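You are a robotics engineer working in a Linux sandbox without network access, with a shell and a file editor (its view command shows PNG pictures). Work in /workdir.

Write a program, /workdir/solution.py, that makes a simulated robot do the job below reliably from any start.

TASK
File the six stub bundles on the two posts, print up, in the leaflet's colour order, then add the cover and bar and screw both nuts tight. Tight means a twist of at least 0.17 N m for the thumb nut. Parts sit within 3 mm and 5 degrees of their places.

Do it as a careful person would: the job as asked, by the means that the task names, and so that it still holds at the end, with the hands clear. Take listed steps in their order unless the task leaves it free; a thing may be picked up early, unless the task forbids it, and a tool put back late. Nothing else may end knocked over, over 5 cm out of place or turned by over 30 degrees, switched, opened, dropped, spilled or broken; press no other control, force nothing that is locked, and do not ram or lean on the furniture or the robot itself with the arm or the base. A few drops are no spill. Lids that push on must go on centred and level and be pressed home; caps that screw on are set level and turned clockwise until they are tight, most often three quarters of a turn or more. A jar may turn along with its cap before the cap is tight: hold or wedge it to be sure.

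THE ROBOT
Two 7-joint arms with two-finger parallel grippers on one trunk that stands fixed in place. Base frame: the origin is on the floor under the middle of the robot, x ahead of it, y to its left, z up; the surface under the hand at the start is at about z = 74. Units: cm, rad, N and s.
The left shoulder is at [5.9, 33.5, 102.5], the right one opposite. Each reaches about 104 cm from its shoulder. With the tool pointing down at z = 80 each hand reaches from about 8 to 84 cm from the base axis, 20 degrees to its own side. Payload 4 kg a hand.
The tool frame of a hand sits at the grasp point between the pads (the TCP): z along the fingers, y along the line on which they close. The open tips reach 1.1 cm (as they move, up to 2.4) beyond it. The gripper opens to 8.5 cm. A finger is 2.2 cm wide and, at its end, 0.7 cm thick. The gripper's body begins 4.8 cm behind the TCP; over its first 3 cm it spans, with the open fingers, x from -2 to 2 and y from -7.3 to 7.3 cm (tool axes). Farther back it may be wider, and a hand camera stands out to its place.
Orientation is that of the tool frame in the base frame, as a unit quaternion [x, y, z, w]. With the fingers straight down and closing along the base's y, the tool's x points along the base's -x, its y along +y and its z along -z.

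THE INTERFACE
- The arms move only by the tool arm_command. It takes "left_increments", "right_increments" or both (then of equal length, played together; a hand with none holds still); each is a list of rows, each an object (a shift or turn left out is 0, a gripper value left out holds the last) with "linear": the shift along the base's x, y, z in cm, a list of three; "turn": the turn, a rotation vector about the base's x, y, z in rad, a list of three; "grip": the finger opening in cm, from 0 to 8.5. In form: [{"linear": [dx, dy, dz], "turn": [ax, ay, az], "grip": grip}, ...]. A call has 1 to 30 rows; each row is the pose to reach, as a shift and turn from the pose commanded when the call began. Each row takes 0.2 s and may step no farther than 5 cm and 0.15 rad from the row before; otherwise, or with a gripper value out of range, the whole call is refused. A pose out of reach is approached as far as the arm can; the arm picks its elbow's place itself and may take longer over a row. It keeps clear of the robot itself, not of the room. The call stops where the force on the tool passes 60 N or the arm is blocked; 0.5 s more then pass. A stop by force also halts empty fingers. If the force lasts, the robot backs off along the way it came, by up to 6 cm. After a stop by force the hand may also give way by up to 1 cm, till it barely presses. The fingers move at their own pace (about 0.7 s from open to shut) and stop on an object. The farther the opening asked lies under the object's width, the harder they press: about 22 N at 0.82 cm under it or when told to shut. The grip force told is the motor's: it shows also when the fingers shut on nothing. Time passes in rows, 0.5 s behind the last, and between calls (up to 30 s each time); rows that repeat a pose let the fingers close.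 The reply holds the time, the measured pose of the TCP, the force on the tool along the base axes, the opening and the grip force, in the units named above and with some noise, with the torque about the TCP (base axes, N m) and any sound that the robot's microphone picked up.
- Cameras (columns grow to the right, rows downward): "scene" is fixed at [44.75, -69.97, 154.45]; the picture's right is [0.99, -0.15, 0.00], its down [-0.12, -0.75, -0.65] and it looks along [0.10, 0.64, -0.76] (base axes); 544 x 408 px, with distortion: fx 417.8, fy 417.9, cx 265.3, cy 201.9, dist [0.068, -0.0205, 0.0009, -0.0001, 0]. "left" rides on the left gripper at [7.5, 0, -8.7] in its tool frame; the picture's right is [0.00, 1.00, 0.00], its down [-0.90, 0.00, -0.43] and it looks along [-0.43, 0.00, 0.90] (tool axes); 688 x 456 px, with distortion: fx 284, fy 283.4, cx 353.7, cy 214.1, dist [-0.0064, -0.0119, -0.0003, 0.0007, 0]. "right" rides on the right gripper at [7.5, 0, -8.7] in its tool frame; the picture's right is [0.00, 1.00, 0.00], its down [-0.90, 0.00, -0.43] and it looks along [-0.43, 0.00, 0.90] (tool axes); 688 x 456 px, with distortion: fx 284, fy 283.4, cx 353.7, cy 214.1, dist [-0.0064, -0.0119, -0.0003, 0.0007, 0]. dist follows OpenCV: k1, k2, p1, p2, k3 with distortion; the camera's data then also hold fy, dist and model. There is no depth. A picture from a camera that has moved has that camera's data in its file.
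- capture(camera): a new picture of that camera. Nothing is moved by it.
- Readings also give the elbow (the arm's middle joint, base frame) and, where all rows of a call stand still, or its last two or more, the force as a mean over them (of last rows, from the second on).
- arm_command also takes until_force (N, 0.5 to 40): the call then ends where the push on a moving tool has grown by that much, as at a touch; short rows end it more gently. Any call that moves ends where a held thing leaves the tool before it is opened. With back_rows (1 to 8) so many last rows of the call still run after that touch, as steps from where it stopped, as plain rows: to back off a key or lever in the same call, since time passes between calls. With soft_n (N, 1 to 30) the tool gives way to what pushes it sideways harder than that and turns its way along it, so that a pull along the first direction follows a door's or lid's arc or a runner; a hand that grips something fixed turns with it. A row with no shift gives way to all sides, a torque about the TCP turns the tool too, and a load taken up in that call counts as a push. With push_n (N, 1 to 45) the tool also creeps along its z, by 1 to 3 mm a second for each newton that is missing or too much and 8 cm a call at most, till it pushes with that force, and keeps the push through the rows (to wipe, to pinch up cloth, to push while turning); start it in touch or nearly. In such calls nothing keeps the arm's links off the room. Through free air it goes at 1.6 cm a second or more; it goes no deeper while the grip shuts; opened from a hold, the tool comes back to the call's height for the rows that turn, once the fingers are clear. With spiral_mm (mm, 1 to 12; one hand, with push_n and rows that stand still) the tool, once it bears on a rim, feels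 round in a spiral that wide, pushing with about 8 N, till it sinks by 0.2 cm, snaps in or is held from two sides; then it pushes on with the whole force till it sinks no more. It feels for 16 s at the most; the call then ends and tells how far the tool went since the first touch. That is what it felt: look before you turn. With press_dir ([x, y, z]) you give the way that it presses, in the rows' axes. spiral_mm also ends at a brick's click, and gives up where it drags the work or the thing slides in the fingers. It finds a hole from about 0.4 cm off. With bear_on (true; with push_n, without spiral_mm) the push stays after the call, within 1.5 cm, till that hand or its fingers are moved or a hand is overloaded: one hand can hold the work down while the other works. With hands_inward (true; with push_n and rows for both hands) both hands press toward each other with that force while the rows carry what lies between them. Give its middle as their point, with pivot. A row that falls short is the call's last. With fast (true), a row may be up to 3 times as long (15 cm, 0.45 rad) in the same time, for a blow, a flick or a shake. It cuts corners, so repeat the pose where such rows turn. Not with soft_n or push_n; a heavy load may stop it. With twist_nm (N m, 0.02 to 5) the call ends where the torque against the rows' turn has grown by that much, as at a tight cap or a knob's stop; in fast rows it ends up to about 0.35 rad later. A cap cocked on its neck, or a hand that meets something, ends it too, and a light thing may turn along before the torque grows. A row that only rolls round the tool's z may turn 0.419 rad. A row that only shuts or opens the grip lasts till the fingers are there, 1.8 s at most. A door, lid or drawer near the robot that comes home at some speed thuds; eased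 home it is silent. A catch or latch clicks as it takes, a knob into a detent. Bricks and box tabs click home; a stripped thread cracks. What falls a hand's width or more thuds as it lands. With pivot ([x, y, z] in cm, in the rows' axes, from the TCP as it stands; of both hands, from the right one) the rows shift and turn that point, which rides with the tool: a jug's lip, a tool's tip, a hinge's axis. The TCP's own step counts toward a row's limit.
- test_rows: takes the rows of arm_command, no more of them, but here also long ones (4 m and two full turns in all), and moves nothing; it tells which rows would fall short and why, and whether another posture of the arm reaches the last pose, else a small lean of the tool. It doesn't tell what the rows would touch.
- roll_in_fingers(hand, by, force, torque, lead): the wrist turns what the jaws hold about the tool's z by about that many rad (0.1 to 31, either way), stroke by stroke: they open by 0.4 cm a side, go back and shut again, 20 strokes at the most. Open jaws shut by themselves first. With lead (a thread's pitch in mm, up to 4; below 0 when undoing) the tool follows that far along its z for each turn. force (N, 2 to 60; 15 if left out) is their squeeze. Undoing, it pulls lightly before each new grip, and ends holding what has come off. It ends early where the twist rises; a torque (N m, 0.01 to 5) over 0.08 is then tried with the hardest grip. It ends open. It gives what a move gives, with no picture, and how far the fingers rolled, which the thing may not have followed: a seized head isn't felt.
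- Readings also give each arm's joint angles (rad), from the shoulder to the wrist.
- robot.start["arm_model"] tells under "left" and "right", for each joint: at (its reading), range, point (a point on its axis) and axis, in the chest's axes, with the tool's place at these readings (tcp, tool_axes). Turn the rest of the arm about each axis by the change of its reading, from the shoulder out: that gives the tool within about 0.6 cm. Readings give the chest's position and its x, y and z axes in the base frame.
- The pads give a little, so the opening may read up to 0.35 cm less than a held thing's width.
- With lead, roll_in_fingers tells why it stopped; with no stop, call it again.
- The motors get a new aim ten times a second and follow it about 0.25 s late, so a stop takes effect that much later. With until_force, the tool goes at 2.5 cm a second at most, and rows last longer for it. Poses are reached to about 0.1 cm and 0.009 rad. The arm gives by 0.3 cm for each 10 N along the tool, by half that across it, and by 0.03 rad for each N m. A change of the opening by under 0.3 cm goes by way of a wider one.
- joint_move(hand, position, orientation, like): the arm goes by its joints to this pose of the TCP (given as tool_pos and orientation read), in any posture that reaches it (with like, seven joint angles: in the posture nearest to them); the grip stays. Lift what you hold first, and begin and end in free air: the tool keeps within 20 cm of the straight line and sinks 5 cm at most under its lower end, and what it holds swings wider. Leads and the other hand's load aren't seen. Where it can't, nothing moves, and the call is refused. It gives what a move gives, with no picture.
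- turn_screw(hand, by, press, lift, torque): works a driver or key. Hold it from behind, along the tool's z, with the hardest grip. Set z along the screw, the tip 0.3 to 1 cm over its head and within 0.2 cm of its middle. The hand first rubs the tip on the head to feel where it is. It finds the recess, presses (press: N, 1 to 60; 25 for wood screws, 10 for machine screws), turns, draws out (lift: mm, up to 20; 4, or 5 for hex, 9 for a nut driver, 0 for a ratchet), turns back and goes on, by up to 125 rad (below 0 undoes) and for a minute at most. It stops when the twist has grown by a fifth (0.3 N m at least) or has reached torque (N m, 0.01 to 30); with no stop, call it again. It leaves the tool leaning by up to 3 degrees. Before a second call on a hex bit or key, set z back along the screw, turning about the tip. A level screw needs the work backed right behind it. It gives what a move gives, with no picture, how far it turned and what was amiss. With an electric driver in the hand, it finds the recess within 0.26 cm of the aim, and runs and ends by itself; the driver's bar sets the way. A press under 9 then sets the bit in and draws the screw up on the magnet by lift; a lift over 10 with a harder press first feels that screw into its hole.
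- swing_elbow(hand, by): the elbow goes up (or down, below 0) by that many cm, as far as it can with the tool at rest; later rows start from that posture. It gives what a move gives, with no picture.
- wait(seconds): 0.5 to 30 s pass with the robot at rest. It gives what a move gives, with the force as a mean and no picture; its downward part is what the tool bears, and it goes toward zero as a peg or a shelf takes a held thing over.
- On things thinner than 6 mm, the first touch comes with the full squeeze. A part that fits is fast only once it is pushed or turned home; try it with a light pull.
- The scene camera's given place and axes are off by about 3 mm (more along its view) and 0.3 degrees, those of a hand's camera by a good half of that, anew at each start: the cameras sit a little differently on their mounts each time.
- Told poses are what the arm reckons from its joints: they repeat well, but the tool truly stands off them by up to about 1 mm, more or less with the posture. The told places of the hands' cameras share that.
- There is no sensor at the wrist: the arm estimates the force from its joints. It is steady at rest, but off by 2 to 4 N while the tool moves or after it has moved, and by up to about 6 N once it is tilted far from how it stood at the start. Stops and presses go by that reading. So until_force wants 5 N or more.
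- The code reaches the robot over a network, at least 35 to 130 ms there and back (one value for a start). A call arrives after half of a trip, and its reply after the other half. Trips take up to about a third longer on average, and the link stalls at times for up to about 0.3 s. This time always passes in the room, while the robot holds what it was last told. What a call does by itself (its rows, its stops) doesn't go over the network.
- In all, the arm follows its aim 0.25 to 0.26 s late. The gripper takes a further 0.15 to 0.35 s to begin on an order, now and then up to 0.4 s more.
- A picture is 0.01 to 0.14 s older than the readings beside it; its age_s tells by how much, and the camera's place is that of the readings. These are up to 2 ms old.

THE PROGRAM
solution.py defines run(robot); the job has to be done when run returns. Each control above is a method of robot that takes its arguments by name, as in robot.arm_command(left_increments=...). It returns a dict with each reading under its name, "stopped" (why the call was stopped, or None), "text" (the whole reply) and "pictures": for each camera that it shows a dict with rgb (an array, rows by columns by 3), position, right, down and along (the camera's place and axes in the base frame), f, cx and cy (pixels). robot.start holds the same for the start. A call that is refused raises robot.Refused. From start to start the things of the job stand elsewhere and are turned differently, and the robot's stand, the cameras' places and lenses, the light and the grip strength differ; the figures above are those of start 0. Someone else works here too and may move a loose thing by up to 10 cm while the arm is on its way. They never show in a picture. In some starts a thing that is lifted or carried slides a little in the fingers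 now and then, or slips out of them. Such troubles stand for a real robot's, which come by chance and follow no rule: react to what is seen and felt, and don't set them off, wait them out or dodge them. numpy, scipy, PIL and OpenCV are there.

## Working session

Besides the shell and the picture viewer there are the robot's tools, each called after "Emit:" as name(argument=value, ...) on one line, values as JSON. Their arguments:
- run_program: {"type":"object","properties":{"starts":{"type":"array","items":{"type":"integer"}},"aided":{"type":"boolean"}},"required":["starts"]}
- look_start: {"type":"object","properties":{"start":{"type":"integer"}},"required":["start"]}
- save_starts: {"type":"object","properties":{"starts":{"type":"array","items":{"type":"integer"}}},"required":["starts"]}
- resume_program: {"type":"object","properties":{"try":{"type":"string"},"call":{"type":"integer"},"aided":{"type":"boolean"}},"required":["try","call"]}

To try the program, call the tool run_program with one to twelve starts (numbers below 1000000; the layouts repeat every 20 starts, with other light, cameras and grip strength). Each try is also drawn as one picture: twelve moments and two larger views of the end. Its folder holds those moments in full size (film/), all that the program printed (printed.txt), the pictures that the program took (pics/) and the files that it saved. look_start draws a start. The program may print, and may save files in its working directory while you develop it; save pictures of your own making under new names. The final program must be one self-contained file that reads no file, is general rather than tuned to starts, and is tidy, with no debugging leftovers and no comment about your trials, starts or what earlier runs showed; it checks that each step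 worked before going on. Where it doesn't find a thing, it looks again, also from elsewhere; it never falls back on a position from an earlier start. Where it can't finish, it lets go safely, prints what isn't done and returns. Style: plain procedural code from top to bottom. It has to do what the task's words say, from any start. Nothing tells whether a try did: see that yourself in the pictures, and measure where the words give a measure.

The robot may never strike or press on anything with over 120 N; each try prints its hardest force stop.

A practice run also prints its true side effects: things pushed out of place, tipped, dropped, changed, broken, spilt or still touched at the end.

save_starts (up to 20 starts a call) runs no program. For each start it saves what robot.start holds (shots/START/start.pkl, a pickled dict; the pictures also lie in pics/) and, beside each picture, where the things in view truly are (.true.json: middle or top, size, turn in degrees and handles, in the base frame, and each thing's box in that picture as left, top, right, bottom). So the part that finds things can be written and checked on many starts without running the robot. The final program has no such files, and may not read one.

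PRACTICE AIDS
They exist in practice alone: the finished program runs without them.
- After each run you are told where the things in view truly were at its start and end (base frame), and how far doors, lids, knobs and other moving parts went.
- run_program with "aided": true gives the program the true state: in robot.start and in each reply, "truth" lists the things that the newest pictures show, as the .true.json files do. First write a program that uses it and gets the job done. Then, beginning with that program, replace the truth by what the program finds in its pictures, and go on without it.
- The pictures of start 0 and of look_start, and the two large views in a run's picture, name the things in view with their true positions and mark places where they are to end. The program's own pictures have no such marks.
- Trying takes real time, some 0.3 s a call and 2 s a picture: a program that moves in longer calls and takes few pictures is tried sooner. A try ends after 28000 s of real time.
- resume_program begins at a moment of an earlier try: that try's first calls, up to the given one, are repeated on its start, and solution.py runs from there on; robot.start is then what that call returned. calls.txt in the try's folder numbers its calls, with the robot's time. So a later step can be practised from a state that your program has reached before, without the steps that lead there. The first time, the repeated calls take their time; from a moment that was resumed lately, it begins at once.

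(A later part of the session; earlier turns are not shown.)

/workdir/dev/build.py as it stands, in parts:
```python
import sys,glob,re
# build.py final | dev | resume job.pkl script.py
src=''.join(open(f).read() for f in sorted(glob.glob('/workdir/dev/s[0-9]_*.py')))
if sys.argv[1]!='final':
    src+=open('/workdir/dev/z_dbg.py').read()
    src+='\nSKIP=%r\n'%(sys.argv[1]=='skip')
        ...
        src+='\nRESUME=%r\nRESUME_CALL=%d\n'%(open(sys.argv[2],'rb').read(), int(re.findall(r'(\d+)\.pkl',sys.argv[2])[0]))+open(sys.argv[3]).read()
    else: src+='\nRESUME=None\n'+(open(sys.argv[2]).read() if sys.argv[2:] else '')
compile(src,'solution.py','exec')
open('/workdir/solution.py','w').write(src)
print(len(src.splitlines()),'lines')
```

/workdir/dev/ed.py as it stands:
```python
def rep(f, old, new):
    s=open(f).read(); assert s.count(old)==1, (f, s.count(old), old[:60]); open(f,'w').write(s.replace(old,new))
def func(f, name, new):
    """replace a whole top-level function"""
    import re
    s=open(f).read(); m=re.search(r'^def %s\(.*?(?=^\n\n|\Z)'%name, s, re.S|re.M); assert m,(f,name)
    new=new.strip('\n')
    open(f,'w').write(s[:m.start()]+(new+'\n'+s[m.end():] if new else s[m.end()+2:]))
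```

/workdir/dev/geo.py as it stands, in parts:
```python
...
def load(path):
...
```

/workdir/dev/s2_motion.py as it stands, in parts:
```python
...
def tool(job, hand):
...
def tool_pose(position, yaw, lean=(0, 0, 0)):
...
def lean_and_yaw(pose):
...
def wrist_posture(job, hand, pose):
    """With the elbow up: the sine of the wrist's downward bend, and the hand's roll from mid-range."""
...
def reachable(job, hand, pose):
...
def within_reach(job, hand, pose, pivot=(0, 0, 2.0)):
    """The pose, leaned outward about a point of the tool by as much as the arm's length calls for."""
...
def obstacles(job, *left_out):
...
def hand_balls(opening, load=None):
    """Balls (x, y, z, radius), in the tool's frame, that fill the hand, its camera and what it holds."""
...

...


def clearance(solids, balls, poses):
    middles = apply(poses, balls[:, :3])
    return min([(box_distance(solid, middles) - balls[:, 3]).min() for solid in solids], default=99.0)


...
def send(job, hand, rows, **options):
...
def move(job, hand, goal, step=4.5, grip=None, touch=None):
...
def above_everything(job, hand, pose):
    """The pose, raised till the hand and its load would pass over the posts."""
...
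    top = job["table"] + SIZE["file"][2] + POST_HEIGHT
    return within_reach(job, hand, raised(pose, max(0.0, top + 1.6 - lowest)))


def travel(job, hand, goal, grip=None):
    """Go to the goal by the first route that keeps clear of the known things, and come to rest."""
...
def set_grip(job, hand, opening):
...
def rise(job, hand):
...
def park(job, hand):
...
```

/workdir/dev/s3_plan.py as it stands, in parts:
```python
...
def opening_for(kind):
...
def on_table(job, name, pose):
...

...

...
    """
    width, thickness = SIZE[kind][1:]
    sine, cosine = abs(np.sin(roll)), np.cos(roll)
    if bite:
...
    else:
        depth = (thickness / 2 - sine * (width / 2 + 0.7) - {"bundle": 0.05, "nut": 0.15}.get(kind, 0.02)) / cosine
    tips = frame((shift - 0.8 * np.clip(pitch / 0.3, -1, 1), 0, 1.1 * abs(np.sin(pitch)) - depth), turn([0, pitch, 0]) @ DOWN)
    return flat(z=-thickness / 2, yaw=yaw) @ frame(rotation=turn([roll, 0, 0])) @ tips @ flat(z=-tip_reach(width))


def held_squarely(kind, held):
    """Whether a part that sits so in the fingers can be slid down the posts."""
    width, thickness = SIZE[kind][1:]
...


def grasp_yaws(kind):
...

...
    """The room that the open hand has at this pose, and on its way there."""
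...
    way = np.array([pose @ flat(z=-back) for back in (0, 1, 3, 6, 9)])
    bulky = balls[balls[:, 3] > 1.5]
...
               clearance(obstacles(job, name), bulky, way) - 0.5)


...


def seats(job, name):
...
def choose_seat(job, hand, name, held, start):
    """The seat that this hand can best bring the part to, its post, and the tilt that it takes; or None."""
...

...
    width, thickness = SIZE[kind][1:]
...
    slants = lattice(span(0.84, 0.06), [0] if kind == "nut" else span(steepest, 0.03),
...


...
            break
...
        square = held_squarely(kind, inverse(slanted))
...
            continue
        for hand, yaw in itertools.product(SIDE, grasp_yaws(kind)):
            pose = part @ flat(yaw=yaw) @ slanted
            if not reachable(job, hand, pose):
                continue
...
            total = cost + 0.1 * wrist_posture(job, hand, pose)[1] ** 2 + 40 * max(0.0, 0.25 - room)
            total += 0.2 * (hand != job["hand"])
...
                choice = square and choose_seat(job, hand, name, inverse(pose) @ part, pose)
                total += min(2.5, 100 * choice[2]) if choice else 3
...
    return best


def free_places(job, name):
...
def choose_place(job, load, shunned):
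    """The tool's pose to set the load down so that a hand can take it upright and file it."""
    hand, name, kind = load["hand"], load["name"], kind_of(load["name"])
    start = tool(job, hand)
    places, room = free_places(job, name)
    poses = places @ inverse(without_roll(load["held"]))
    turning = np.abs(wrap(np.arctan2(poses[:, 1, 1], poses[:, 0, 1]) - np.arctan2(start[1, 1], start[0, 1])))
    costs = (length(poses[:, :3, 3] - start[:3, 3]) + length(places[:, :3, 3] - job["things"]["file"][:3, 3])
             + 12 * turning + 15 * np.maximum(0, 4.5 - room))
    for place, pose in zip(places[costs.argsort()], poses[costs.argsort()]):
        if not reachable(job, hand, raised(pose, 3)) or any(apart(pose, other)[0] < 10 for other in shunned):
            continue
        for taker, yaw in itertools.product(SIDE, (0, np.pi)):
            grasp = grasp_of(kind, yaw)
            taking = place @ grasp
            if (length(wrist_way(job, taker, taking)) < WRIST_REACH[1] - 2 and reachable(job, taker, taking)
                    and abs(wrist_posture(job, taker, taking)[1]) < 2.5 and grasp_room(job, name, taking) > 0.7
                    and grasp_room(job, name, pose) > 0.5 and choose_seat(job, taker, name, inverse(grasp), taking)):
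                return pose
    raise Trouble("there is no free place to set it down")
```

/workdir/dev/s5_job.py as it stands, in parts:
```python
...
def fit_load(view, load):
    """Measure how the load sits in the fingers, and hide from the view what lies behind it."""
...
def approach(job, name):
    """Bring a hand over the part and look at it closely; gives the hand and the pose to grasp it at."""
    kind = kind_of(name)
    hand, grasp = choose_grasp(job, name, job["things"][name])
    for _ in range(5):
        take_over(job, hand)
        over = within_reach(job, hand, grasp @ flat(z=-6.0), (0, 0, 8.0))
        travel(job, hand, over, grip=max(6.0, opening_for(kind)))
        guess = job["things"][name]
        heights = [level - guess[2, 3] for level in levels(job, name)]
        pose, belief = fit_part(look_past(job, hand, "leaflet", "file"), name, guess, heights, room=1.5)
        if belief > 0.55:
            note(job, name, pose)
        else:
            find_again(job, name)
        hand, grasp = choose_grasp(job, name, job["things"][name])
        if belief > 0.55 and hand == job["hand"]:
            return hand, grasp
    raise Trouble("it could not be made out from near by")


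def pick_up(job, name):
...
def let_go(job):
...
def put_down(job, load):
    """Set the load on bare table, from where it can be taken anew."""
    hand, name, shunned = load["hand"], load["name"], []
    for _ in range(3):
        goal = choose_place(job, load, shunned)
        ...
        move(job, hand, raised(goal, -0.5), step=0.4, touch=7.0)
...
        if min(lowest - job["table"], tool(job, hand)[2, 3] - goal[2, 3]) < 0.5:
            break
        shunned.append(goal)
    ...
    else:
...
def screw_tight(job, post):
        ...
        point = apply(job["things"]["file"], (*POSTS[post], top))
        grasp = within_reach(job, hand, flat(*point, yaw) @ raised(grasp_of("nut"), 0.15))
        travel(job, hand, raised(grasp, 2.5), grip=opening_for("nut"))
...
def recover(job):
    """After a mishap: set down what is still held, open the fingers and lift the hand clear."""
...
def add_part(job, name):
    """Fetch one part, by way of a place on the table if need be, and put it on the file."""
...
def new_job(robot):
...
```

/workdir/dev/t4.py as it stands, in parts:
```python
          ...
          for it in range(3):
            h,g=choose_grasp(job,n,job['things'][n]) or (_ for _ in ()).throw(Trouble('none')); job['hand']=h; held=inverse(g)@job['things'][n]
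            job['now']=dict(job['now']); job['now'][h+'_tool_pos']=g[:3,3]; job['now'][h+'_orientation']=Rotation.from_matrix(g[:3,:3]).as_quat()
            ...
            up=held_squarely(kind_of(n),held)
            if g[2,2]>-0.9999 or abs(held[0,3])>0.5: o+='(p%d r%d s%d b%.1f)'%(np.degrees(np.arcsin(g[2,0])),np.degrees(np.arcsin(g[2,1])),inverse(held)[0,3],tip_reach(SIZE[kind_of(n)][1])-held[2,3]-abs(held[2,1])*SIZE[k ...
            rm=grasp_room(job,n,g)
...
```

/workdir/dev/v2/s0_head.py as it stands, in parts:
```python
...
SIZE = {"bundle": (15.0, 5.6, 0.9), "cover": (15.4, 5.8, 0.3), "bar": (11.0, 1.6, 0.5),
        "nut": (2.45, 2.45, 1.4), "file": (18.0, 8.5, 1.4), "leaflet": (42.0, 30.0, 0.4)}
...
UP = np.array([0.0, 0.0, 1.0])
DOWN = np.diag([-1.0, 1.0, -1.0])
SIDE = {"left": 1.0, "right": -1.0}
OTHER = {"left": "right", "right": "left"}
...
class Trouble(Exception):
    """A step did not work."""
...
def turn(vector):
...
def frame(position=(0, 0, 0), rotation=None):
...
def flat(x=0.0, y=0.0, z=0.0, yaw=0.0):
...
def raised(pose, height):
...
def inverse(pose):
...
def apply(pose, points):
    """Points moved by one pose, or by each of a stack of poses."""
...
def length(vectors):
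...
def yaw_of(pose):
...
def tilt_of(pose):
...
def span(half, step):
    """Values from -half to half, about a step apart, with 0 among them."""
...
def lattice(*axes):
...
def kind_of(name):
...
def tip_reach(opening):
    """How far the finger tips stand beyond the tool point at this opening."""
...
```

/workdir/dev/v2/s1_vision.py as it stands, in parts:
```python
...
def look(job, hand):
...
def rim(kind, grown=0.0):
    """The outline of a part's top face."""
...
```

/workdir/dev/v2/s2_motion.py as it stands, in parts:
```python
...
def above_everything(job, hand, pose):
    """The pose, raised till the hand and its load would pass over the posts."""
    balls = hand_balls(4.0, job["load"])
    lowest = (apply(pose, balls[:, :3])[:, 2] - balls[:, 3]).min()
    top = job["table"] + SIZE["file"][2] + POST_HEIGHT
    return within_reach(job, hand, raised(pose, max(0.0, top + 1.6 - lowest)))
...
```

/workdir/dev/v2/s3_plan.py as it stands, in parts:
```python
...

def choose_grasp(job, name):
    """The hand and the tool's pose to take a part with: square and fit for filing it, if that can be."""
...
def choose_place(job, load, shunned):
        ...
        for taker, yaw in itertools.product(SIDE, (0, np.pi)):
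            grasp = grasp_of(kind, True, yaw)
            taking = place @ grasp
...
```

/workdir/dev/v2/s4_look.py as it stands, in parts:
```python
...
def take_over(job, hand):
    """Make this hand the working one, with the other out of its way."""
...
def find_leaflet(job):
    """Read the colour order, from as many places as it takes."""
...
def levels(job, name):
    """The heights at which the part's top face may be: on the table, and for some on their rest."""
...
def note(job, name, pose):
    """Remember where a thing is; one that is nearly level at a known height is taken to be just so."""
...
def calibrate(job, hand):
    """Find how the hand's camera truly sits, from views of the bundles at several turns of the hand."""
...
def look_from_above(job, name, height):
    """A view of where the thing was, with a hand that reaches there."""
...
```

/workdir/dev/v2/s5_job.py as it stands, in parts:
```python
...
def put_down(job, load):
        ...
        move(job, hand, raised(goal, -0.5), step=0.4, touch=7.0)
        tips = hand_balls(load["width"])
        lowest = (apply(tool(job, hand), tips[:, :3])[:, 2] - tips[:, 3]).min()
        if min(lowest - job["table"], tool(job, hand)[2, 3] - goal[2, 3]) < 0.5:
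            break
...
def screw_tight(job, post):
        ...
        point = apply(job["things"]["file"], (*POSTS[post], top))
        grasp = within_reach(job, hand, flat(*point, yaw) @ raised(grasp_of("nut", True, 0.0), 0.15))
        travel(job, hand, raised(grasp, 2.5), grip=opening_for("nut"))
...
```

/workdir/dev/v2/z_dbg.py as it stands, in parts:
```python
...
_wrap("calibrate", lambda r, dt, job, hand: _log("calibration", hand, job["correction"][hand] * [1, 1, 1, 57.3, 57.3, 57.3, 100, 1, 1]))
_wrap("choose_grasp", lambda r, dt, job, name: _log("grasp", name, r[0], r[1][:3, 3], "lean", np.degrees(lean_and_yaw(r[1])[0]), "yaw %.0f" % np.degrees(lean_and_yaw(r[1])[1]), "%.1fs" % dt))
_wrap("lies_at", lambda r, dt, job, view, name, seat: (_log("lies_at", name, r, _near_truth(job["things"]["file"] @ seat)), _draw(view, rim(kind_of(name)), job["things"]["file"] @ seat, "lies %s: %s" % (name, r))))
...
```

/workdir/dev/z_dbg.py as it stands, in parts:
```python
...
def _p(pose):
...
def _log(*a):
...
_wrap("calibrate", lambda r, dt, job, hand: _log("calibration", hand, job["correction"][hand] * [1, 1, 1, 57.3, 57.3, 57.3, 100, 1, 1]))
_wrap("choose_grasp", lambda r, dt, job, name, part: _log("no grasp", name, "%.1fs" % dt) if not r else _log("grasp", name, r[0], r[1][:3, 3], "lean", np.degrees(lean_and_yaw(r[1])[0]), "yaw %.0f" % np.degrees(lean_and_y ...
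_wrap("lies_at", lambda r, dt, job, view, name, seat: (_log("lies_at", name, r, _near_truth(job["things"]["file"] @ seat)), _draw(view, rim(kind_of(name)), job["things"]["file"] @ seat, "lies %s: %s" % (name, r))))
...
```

```bash
cd /workdir/dev; mkdir -p v2; cp s?_*.py z_dbg.py v2/; python - <<'E'
from ed import *
func('s3_plan.py','grasp_of','''
def grasp_of(kind, yaw=0.0, pitch=0.0, roll=0.0, shift=0.0, bite=0.0):
    """The tool's pose in a part's frame, closing across its width.

    The tips go past its top edges by the bite or, with none given, down to what the part lies on.
    """
    width, thickness = SIZE[kind][1:]
    sine, cosine = abs(np.sin(roll)), np.cos(roll)
    if bite:
        depth = (sine * width - cosine * thickness) / 2 + bite
    else:
        depth = (thickness / 2 - sine * (width / 2 + 0.7) - {"bundle": 0.05, "nut": 0.15}.get(kind, 0.02)) / cosine
    tips = frame((shift - 0.8 * np.clip(pitch / 0.3, -1, 1), 0, 1.1 * abs(np.sin(pitch)) - depth), turn([0, pitch, 0]) @ DOWN)
    return flat(z=-thickness / 2, yaw=yaw) @ frame(rotation=turn([roll, 0, 0])) @ tips @ flat(z=-tip_reach(width))
''')
func('s3_plan.py','held_squarely','''
def held_squarely(kind, held):
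    """Whether a part that sits so in the fingers can be slid down the posts."""
    width, thickness = SIZE[kind][1:]
    slant, bite = held @ frame(rotation=DOWN), tip_reach(width) - held[2, 3]
    return (tilt_of(slant) < 0.08 and abs(slant[1, 2]) * width < 0.15 and abs(held[0, 3]) < 0.9
            and 0.4 * thickness < bite < thickness + 0.25)
''')
func('s3_plan.py','grasp_room','''
def grasp_room(job, name, pose, opening=None):
    """The room that the open hand has at this pose, and on its way there."""
    balls = hand_balls(opening or opening_for(kind_of(name)))
    way = np.array([pose @ flat(z=-back) for back in (0, 1, 3, 6, 9)])
    bulky = balls[balls[:, 3] > 1.5]
    return min(clearance(obstacles(job, name), balls, way), lowest_of(bulky, pose) - job["table"] - 1.0,
               clearance(obstacles(job, name), bulky, way) - 0.5)


def closing_room(job, name, pose):
    """The room that the finger tips have, also over the table, while they close at this pose."""
    balls = np.vstack([hand_balls(SIZE[kind_of(name)][1]), hand_balls(opening_for(kind_of(name)))])
    return min(clearance(obstacles(job, name), balls, pose) + 0.1, lowest_of(balls, pose) - job["table"])
''')
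func('s3_plan.py','choose_grasp','''
def grasp_slants(kind, lying):
    """Choices of pitch, roll, shift and bite, each with its cost, the plainest first."""
    width, thickness = SIZE[kind][1:]
    steepest = (thickness - 0.25) / (width + 0.8) if lying else 0.36
    slants = lattice(span(0.84, 0.06), [0] if kind == "nut" else span(steepest, 0.03),
                     {"nut": [0], "bar": [-4, 0, 4]}.get(kind, span(4.4, 2.2)), [0] if lying else [0.4, 0.6, 0.8])
    costs = np.abs(slants[:, :3]) @ [3.0, 2 * width, 1.4 / width] + 2 * slants[:, 0] ** 2 + 4 * slants[:, 1] ** 2
    if not lying:
        costs += 3 * (0.8 - slants[:, 3])
    return zip(np.sort(costs), slants[costs.argsort()])


def choose_grasp(job, name, part):
    """The hand and the tool's pose to take a part with, square and fit for filing it if that can be; or None."""
    kind, lying = kind_of(name), on_table(job, name, part)
    least, best = np.inf, None
    for cost, slant in grasp_slants(kind, lying):
        if cost > least:
            break
        slanted = grasp_of(kind, 0.0, *slant)
        square = held_squarely(kind, inverse(slanted))
        if cost + 3 * (not square) > least:
            continue
        for hand, yaw in itertools.product(SIDE, grasp_yaws(kind)):
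            pose = part @ flat(yaw=yaw) @ slanted
            if not reachable(job, hand, pose):
                continue
            room = 9.0 if lying else closing_room(job, name, pose)
            room = min(room, grasp_room(job, name, pose)) if room > 0 else room
            total = cost + 0.1 * wrist_posture(job, hand, pose)[1] ** 2 + 40 * max(0.0, 0.25 - room)
            total += 0.2 * (hand != job["hand"])
            if room > 0 and total < least:
                choice = square and choose_seat(job, hand, name, inverse(pose) @ part, pose)
                total += min(2.5, 100 * choice[2]) if choice else 3
                if total < least:
                    least, best = total, (hand, pose)
    return best
''')
rep('s3_plan.py','grasp_of(kind, True, yaw)','grasp_of(kind, yaw)')
rep('s5_job.py','grasp_of("nut", True, 0.0)','grasp_of("nut")')
rep('s2_motion.py','''def clearance(''','''def lowest_of(balls, pose):
    return (apply(pose, balls[:, :3])[:, 2] - balls[:, 3]).min()


def clearance(''')
rep('s2_motion.py','''    balls = hand_balls(4.0, job["load"])
    lowest = (apply(pose, balls[:, :3])[:, 2] - balls[:, 3]).min()
''','''    lowest = lowest_of(hand_balls(4.0, job["load"]), pose)
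''')
rep('s5_job.py','''        tips = hand_balls(load["width"])
        lowest = (apply(tool(job, hand), tips[:, :3])[:, 2] - tips[:, 3]).min()
''','''        lowest = lowest_of(hand_balls(load["width"]), tool(job, hand))
''')
s=open('s5_job.py').read().replace('choose_grasp(job, name)','choose_grasp(job, name, job["things"][name])'); open('s5_job.py','w').write(s)
rep('t4.py','choose_grasp(job,n)',"choose_grasp(job,n,job['things'][n]) or (_ for _ in ()).throw(Trouble('none'))")
rep('t4.py',"s%d)'%(","s%d b%.1f)'%(")
rep('t4.py',"inverse(held)[0,3])","inverse(held)[0,3],tip_reach(SIZE[kind_of(n)][1])-held[2,3]-abs(held[2,1])*SIZE[kind_of(n)][1]/2)")
rep('z_dbg.py','lambda r, dt, job, name: _log("grasp", name, r[0]','lambda r, dt, job, name, part: _log("no grasp", name, "%.1fs" % dt) if not r else _log("grasp", name, r[0]')
rep('build.py',"    else: src+='\\nRESUME=None\\n'","    else: src+='\\nRESUME=None\\n'+(open(sys.argv[2]).read() if sys.argv[2:] else '')")
E
sh t4.sh; python -c "import cv2; print(cv2.__version__)"; python -c "
import json; print(json.load(open('/workdir/shots/2/pics/000_scene.true.json'))['things'][:20])" | cut -c1-3000
```

```text
0 blu:R yel:R(p3 r0 s0 b0.8) ora:R gre:L pin:L pur:R cov:L(p3 r0 s0 b0.5) bar:L(p0 r13 s0 b0.6)L fir:L(p6 r0 s0 b1.1)L sec:L 1s
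1 blu:R(p-6 r0 s0 b0.8)R yel:R ora:R gre:LR pin:R pur:R cov:LR bar:L(p0 r-5 s0 b0.8)R fir:R sec:R(p-3 r0 s0 b1.1) 5s
2 blu:RR yel:LR ora:R gre:LR pin:R pur:R cov:L(p6 r-3 s-4 b0.2)R bar:L(p0 r-18 s0 b0.4)R fir:R sec:R 6s
3 blu:R yel:L ora:R gre:L pin:L pur:L cov:L(p-3 r0 s0 b0.5) bar:L(p-3 r0 s0 b0.7) fir:L sec:R 0s
4 blu:R yel:R ora:R gre:R pin:R pur:R cov:LR bar:L(p0 r-10 s0 b0.8)R fir:R sec:R 2s
5 blu:R yel:LR ora:R gre:LR pin:R pur:R cov:LR bar:L(p0 r-12 s0 b0.8)R fir:R sec:R(p3 r0 s0 b1.1) 5s
6 blu:R yel:R ora:R gre:L pin:L pur:R cov:L(p-3 r0 s0 b0.5) bar:L(p0 r-8 s0 b0.8)L fir:L sec:L 1s
7 blu:R yel:R ora:R gre:L pin:L pur:L cov:L(p-3 r0 s0 b0.5) bar:L(p0 r-3 s0 b0.6) fir:L sec:R 0s
8 blu:R yel:R ora:R(p-3 r0 s0 b0.8) gre:R pin:R pur:R cov:L(p-3 r0 s0 b0.5)~0.2 bar:L(p0 r10 s0 b0.8)R fir:R(p6 r0 s0 b1.0)R sec:R 1s
9 blu:R yel:R ora:R gre:LR pin:R pur:R cov:R(p34 r0 s0 b0.6)R bar:R(p41 r5 s0 b0.6)R fir:R sec:R 5s
10 blu:R yel:LR ora:R gre:LR pin:R pur:R cov:LR bar:L(p0 r-5 s0 b0.8)R fir:L(p6 r0 s0 b1.0)R sec:R(p3 r0 s0 b1.1) 6s
11 blu:R yel:R ora:R gre:L(p3 r0 s0 b0.8)R pin:LR pur:R cov:LR bar:L(p0 r-12 s0 b0.8)R fir:R sec:R 3s
12 blu:R yel:R ora:R gre:L(p3 r0 s0 b0.8)L pin:L pur:L cov:L(p3 r0 s0 b0.5) bar:L(p0 r-6 s0 b0.8)L fir:R sec:R 2s
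13 blu:R yel:L ora:R gre:L pin:L pur:L cov:L(p-3 r0 s0 b0.5) bar:L(p0 r-5 s0 b0.8)L fir:L(p3 r0 s0 b1.2) sec:R 1s
14 blu:R yel:R(p30 r5 s2 b-1.0)L ora:R gre:L pin:L pur:R cov:L(p-3 r0 s0 b0.5) bar:L(p-3 r0 s0 b0.7) fir:R sec:R 1s
15 blu:L yel:L ora:RL gre:L pin:L pur:L cov:L(p-3 r0 s0 b0.5) bar:L(p0 r6 s0 b0.8)L fir:L sec:RL(p-3 r0 s0 b1.2) 5s
16 blu:R yel:R ora:R gre:L pin:L pur:R cov:L(p-3 r0 s0 b0.5) bar:L(p0 r-1 s0 b0.6) fir:R sec:R 0s
17 blu:R yel:L ora:L gre:L pin:L pur:L cov:L(p-3 r0 s0 b0.5) bar:L(p0 r-1 s0 b0.6) fir:R sec:L 0s
18 blu:R yel:R ora:R gre:R pin:R pur:R cov:R(p20 r0 s0 b0.7)R bar:R(p30 r6 s0 b0.6)R fir:R sec:R 2s
19 blu:R yel:L(p17 r0 s0 b0.7)L ora:R gre:L pin:R(p0 r5 s0 b0.2)R pur:R cov:L(p-3 r0 s0 b0.5) bar:L(p-3 r0 s0 b0.7) fir:L sec:R 3s
4.12.0
[{'name': 'two-post bill file', 'centre': [51.3, -29.3, 78.4], 'size': [18.0, 8.5, 8.8], 'yaw': 2.0, 'tilt': 0, 'foot_top_z': [74.0, 82.8], 'box': [303, 184, 357, 227]}, {'name': 'blue stub bundle', 'centre': [65.8, -47.3, 74.4], 'size': [15.0, 5.6, 0.9], 'yaw': 163.0, 'tilt': 0, 'foot_top_z': [74.0, 74.9], 'box': [318, 143, 350, 174]}, {'name': 'yellow stub bundle', 'centre': [55.9, 23.3, 74.4], 'size': [15.0, 5.6, 0.9], 'yaw': 54.0, 'tilt': 0, 'foot_top_z': [74.0, 74.9], 'box': [180, 287, 228, 296]}, {'name': 'orange stub bundle', 'centre': [76.3, -32.8, 74.4], 'size': [15.0, 5.6, 0.9], 'yaw': 70.0, 'tilt': 0, 'foot_top_z': [74.0, 74.9], 'box': [266, 151, 308, 174]}, {'name': 'green stub bundle', 'centre': [73.4, 28.7, 74.4], 'size': [15.0, 5.6, 0.9], 'yaw': 148.0, 'tilt': 0, 'foot_top_z': [74.0, 74.9], 'box': [147, 240, 168, 282]}, {'name': 'pink stub bundle', 'centre': [42.8, 3.3, 74.4], 'size': [15.0, 5.6, 0.9], 'yaw': 153.0, 'tilt': 0, 'foot_top_z': [74.0, 74.9], 'box': [264, 254, 294, 298]}, {'name':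 'purple stub bundle', 'centre': [70.8, -10.1, 74.4], 'size': [15.0, 5.6, 0.9], 'yaw': -81.0, 'tilt': 0, 'foot_top_z': [74.0, 74.9], 'box': [232, 186, 271, 220]}, {'name': 'red file cover', 'centre': [79.1, 11.9, 75.3], 'size': [15.4, 5.8, 0.3], 'yaw': -90.0, 'tilt': 0, 'foot_top_z': [75.2, 75.5], 'box': [165, 212, 194, 238]}, {'name': 'clamp bar', 'centre': [86.2, 11.9, 75.4], 'size': [11.0, 1.6, 0.5], 'yaw': -90.0, 'tilt': 0, 'foot_top_z': [75.2, 75.7], 'box': [161, 199, 188, 218]}, {'name': 'thumb nut', 'centre': [53.6, -14.5, 74.7], 'size': [2.5, 2.5, 1.4], 'yaw': -86.0, 'tilt': 0, 'foot_top_z': [74.0, 75.4], 'box': [291, 220, 298, 227]}, {'name': 'thumb nut', 'centre': [74.4, -21.0, 74.7], 'size': [2.5, 2.5, 1.4], 'yaw': -79.0, 'tilt': 0, 'foot_top_z': [74.0, 75.4], 'box': [264, 177, 271, 183]}, {'name': 'cover rest', 'centre': [81.9, 11.9, 74.6], 'size': [12.0, 12.0, 1.2], 'yaw': -90.0, 'tilt': 0, 'foot_top_z': [74.0, 75.2], 'box': [161, 202, 190, 232]}]
```

```bash
cd /workdir/dev; python - <<'E'
from ed import *
rep('s3_plan.py','[0.4, 0.6, 0.8])','[0.42, 0.62, 0.82])')
rep('s3_plan.py','''        costs += 3 * (0.8 - slants[:, 3])
''','''        upright = (np.abs(slants[:, :3]) * [1, width, 1] < [0.07, 0.15, 1]).all(1)
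        costs += 3 * np.abs(slants[:, 3] - np.where(upright, thickness - 0.05, 0.82))
''')
rep('s3_plan.py','thickness + 0.25)','thickness + 0.3)')
E
cat > x2.py <<'E'


NAMES = {'two':'file','red':'cover','cla':'bar','thu':'nut','blu':'blue','yel':'yellow','ora':'orange','gre':'green','pin':'pink','pur':'purple','cov':'rest','fil':'leaflet'}
def _truths(t): return t["things"] if isinstance(t, dict) else t
def tell(job, *names):
    r = job["robot"].capture(camera="scene")
    for t in _truths(r["truth"]):
        if NAMES[t["name"][:3]] in names: _log("   TRUTH", t["name"], t["centre"], t["yaw"], t["tilt"], t["foot_top_z"])

def pressing_pose(job, hand, point, yaw):
    pose = within_reach(job, hand, tool_pose(point + UP * (tip_reach(0.3) - 1.5), yaw), (0, 0, tip_reach(0.3)))
    corners = apply(pose, lattice([-1.1, 1.1], [-0.85, 0.85], [tip_reach(0.3)]))
    weights = np.exp((corners[:, 2].min() - corners[:, 2]) / 0.05)
    return frame(point - np.average(corners, 0, weights)) @ pose

def drag(job, hand, name, way, yaw, force):
    take_over(job, hand)
    start = pressing_pose(job, hand, job["things"][name][:3, 3], yaw)
    _log("DRAG", name, way, "lean", np.degrees(lean_and_yaw(start)[0]))
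    tell(job, name, "rest")
    travel(job, hand, raised(start, 2.0), grip=0.3)
    move(job, hand, raised(start, -1.0), step=0.3, touch=7.0)
    n = int(length(way) / 0.6)
    send(job, hand, [{"linear": (way * (i + 1) / n).tolist()} for i in range(n)], push_n=force, press_dir=[0, 0, -1])
    job["aim"][hand] = tool(job, hand)
    rise(job, hand)
    job["things"][name] = frame(way) @ job["things"][name]
    tell(job, name, "rest")

def turn_over(job, load):
    giver, taker, kind = load["hand"], OTHER[load["hand"]], kind_of(load["name"])
    place = np.array([50.0, 0.0, 102.0])
    rise(job, giver)
    travel(job, giver, tool_pose(place + [0, 5 * SIDE[giver], 0], np.pi))
    travel(job, giver, tool_pose(place, np.pi, (-SIDE[giver] * np.pi / 2, 0, 0)))
    turned = tool(job, giver) @ load["held"] @ frame((0, 0, -SIZE[kind][2]), DOWN)
    grasps = [turned @ grasp_of(kind, yaw, shift=3.0, bite=SIZE[kind][2] + 0.3) for yaw in grasp_yaws(kind)]
    grasp = max(grasps, key=lambda pose: pose[0, 0])
    job["load"] = None
    travel(job, taker, grasp @ flat(z=-6.0), grip=8.5)
    look(job, taker)
    travel(job, taker, grasp)
    set_grip(job, taker, SIZE[kind][1] - (0.6 if kind == "cover" else 0.9))
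    tell(job, load["name"])
    set_grip(job, giver, 8.5)
    travel(job, giver, tool(job, giver) @ flat(z=-8.0))
    take_over(job, taker)
    load = job["load"] = dict(load, hand=taker, width=job["now"][taker + "_width"], held=inverse(tool(job, taker)) @ turned)
    fit_load(look(job, taker), load)
    travel(job, taker, tool_pose(place + [0, 5 * SIDE[taker], 0], np.pi))
    put_down(job, load)
    rise(job, taker)
    tell(job, load["name"])

def _run(robot):
    job = new_job(robot); k = 0
    for t in _truths(robot.start["truth"]):
        n = NAMES[t["name"][:3]]
        if n == "nut": n = ["first nut", "second nut"][k]; k += 1
        if n not in ("rest", "leaflet"): note(job, n, flat(*t["centre"][:2], 75.4 if n == "file" else t["foot_top_z"][1], np.radians(t["yaw"])))
    parts = ['blue','yellow','orange','green','pink','purple','cover','bar','first nut','second nut']
    corners = np.vstack([apply(job["things"][name], rim(kind_of(name))[:, :3]) for name in ["file"] + parts])
    job["area"] = cv2.convexHull(corners[:, :2].astype(np.float32))
    find_leaflet(job)
    fx = round(job["things"]["file"][0, 3])
    def near(name): return min(SIDE, key=lambda s: length(job["things"][name][:3, 3] - job["shoulder"][s]))
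    def attempt(f):
        try: f()
        except (Trouble, robot.Refused) as e:
            _log("TROUBLE", e); recover(job)
    if fx == 70:      # layout 9: far picks, then drags
        for name in ("cover", "bar"):
            attempt(lambda: put_down(job, pick_up(job, name)))
        for name, f in (("blue", 10), ("yellow", 6), ("cover", 10), ("bar", 10), ("first nut", 10)):
            attempt(lambda: drag(job, near(name), name, job["things"][name][:3, 0] * 3, np.pi, f))
    elif fx == 51:    # layout 2: cover, bar drag on the rails
        attempt(lambda: put_down(job, pick_up(job, "cover")))
        attempt(lambda: drag(job, "left", "bar", np.array([-5.0, 0, 0]), np.pi, 8))
    elif fx == 41:    # layout 3: turning over
        for name in ("blue", "yellow", "cover"):
            attempt(lambda: turn_over(job, pick_up(job, name)))
            attempt(lambda: look_from_above(job, name, 12))
    else:             # drops
        rng = np.random.default_rng(fx)
        for hand in SIDE: calibrate(job, hand)
        for name in parts[:3]: add_part(job, name)
        for name in parts[3:]:
            def one():
                load = pick_up(job, name); hand = load["hand"]
                rise(job, hand)
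                k = parts.index(name)
                if name in ("green", "purple", "bar", "second nut"):
                    s = {"green": 1, "purple": -1}.get(name, 0)
                    p = apply(job["things"]["file"], [rng.uniform(-4, 4), s * rng.uniform(3, 6), 0] if s else [rng.choice([-1, 1]) * rng.uniform(6, 9), rng.uniform(-3, 3), 0])
                elif name == "pink": p = job["things"]["second nut"][:3, 3] + [1.5, 2, 0]
                else: p = choose_place(job, load, [])[:3, 3]
                t = tool(job, hand)
                travel(job, hand, within_reach(job, hand, frame([p[0], p[1], t[2, 3]], t[:3, :3])))
                let_go(job)
                place = job["things"][name]
                job["things"][name] = flat(place[0, 3], place[1, 3], levels(job, name)[0], yaw_of(place))
                _log("DROPPED", name, _p(place))
                for roll, x, z in ((0, 3, 22), (0, -9, 18)):
                    goal = flat(*job["things"][name][:3, 3], lean_and_yaw(t)[1]) @ frame((x, 0, z), DOWN)
                    travel(job, hand, within_reach(job, hand, goal), grip=8.5)
                    look(job, hand)
                tell(job, kind_of(name) if "nut" in name else name)
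            attempt(one)
    park(job, job["hand"])
E
python build.py dev x2.py
```

```text
1575 lines
```

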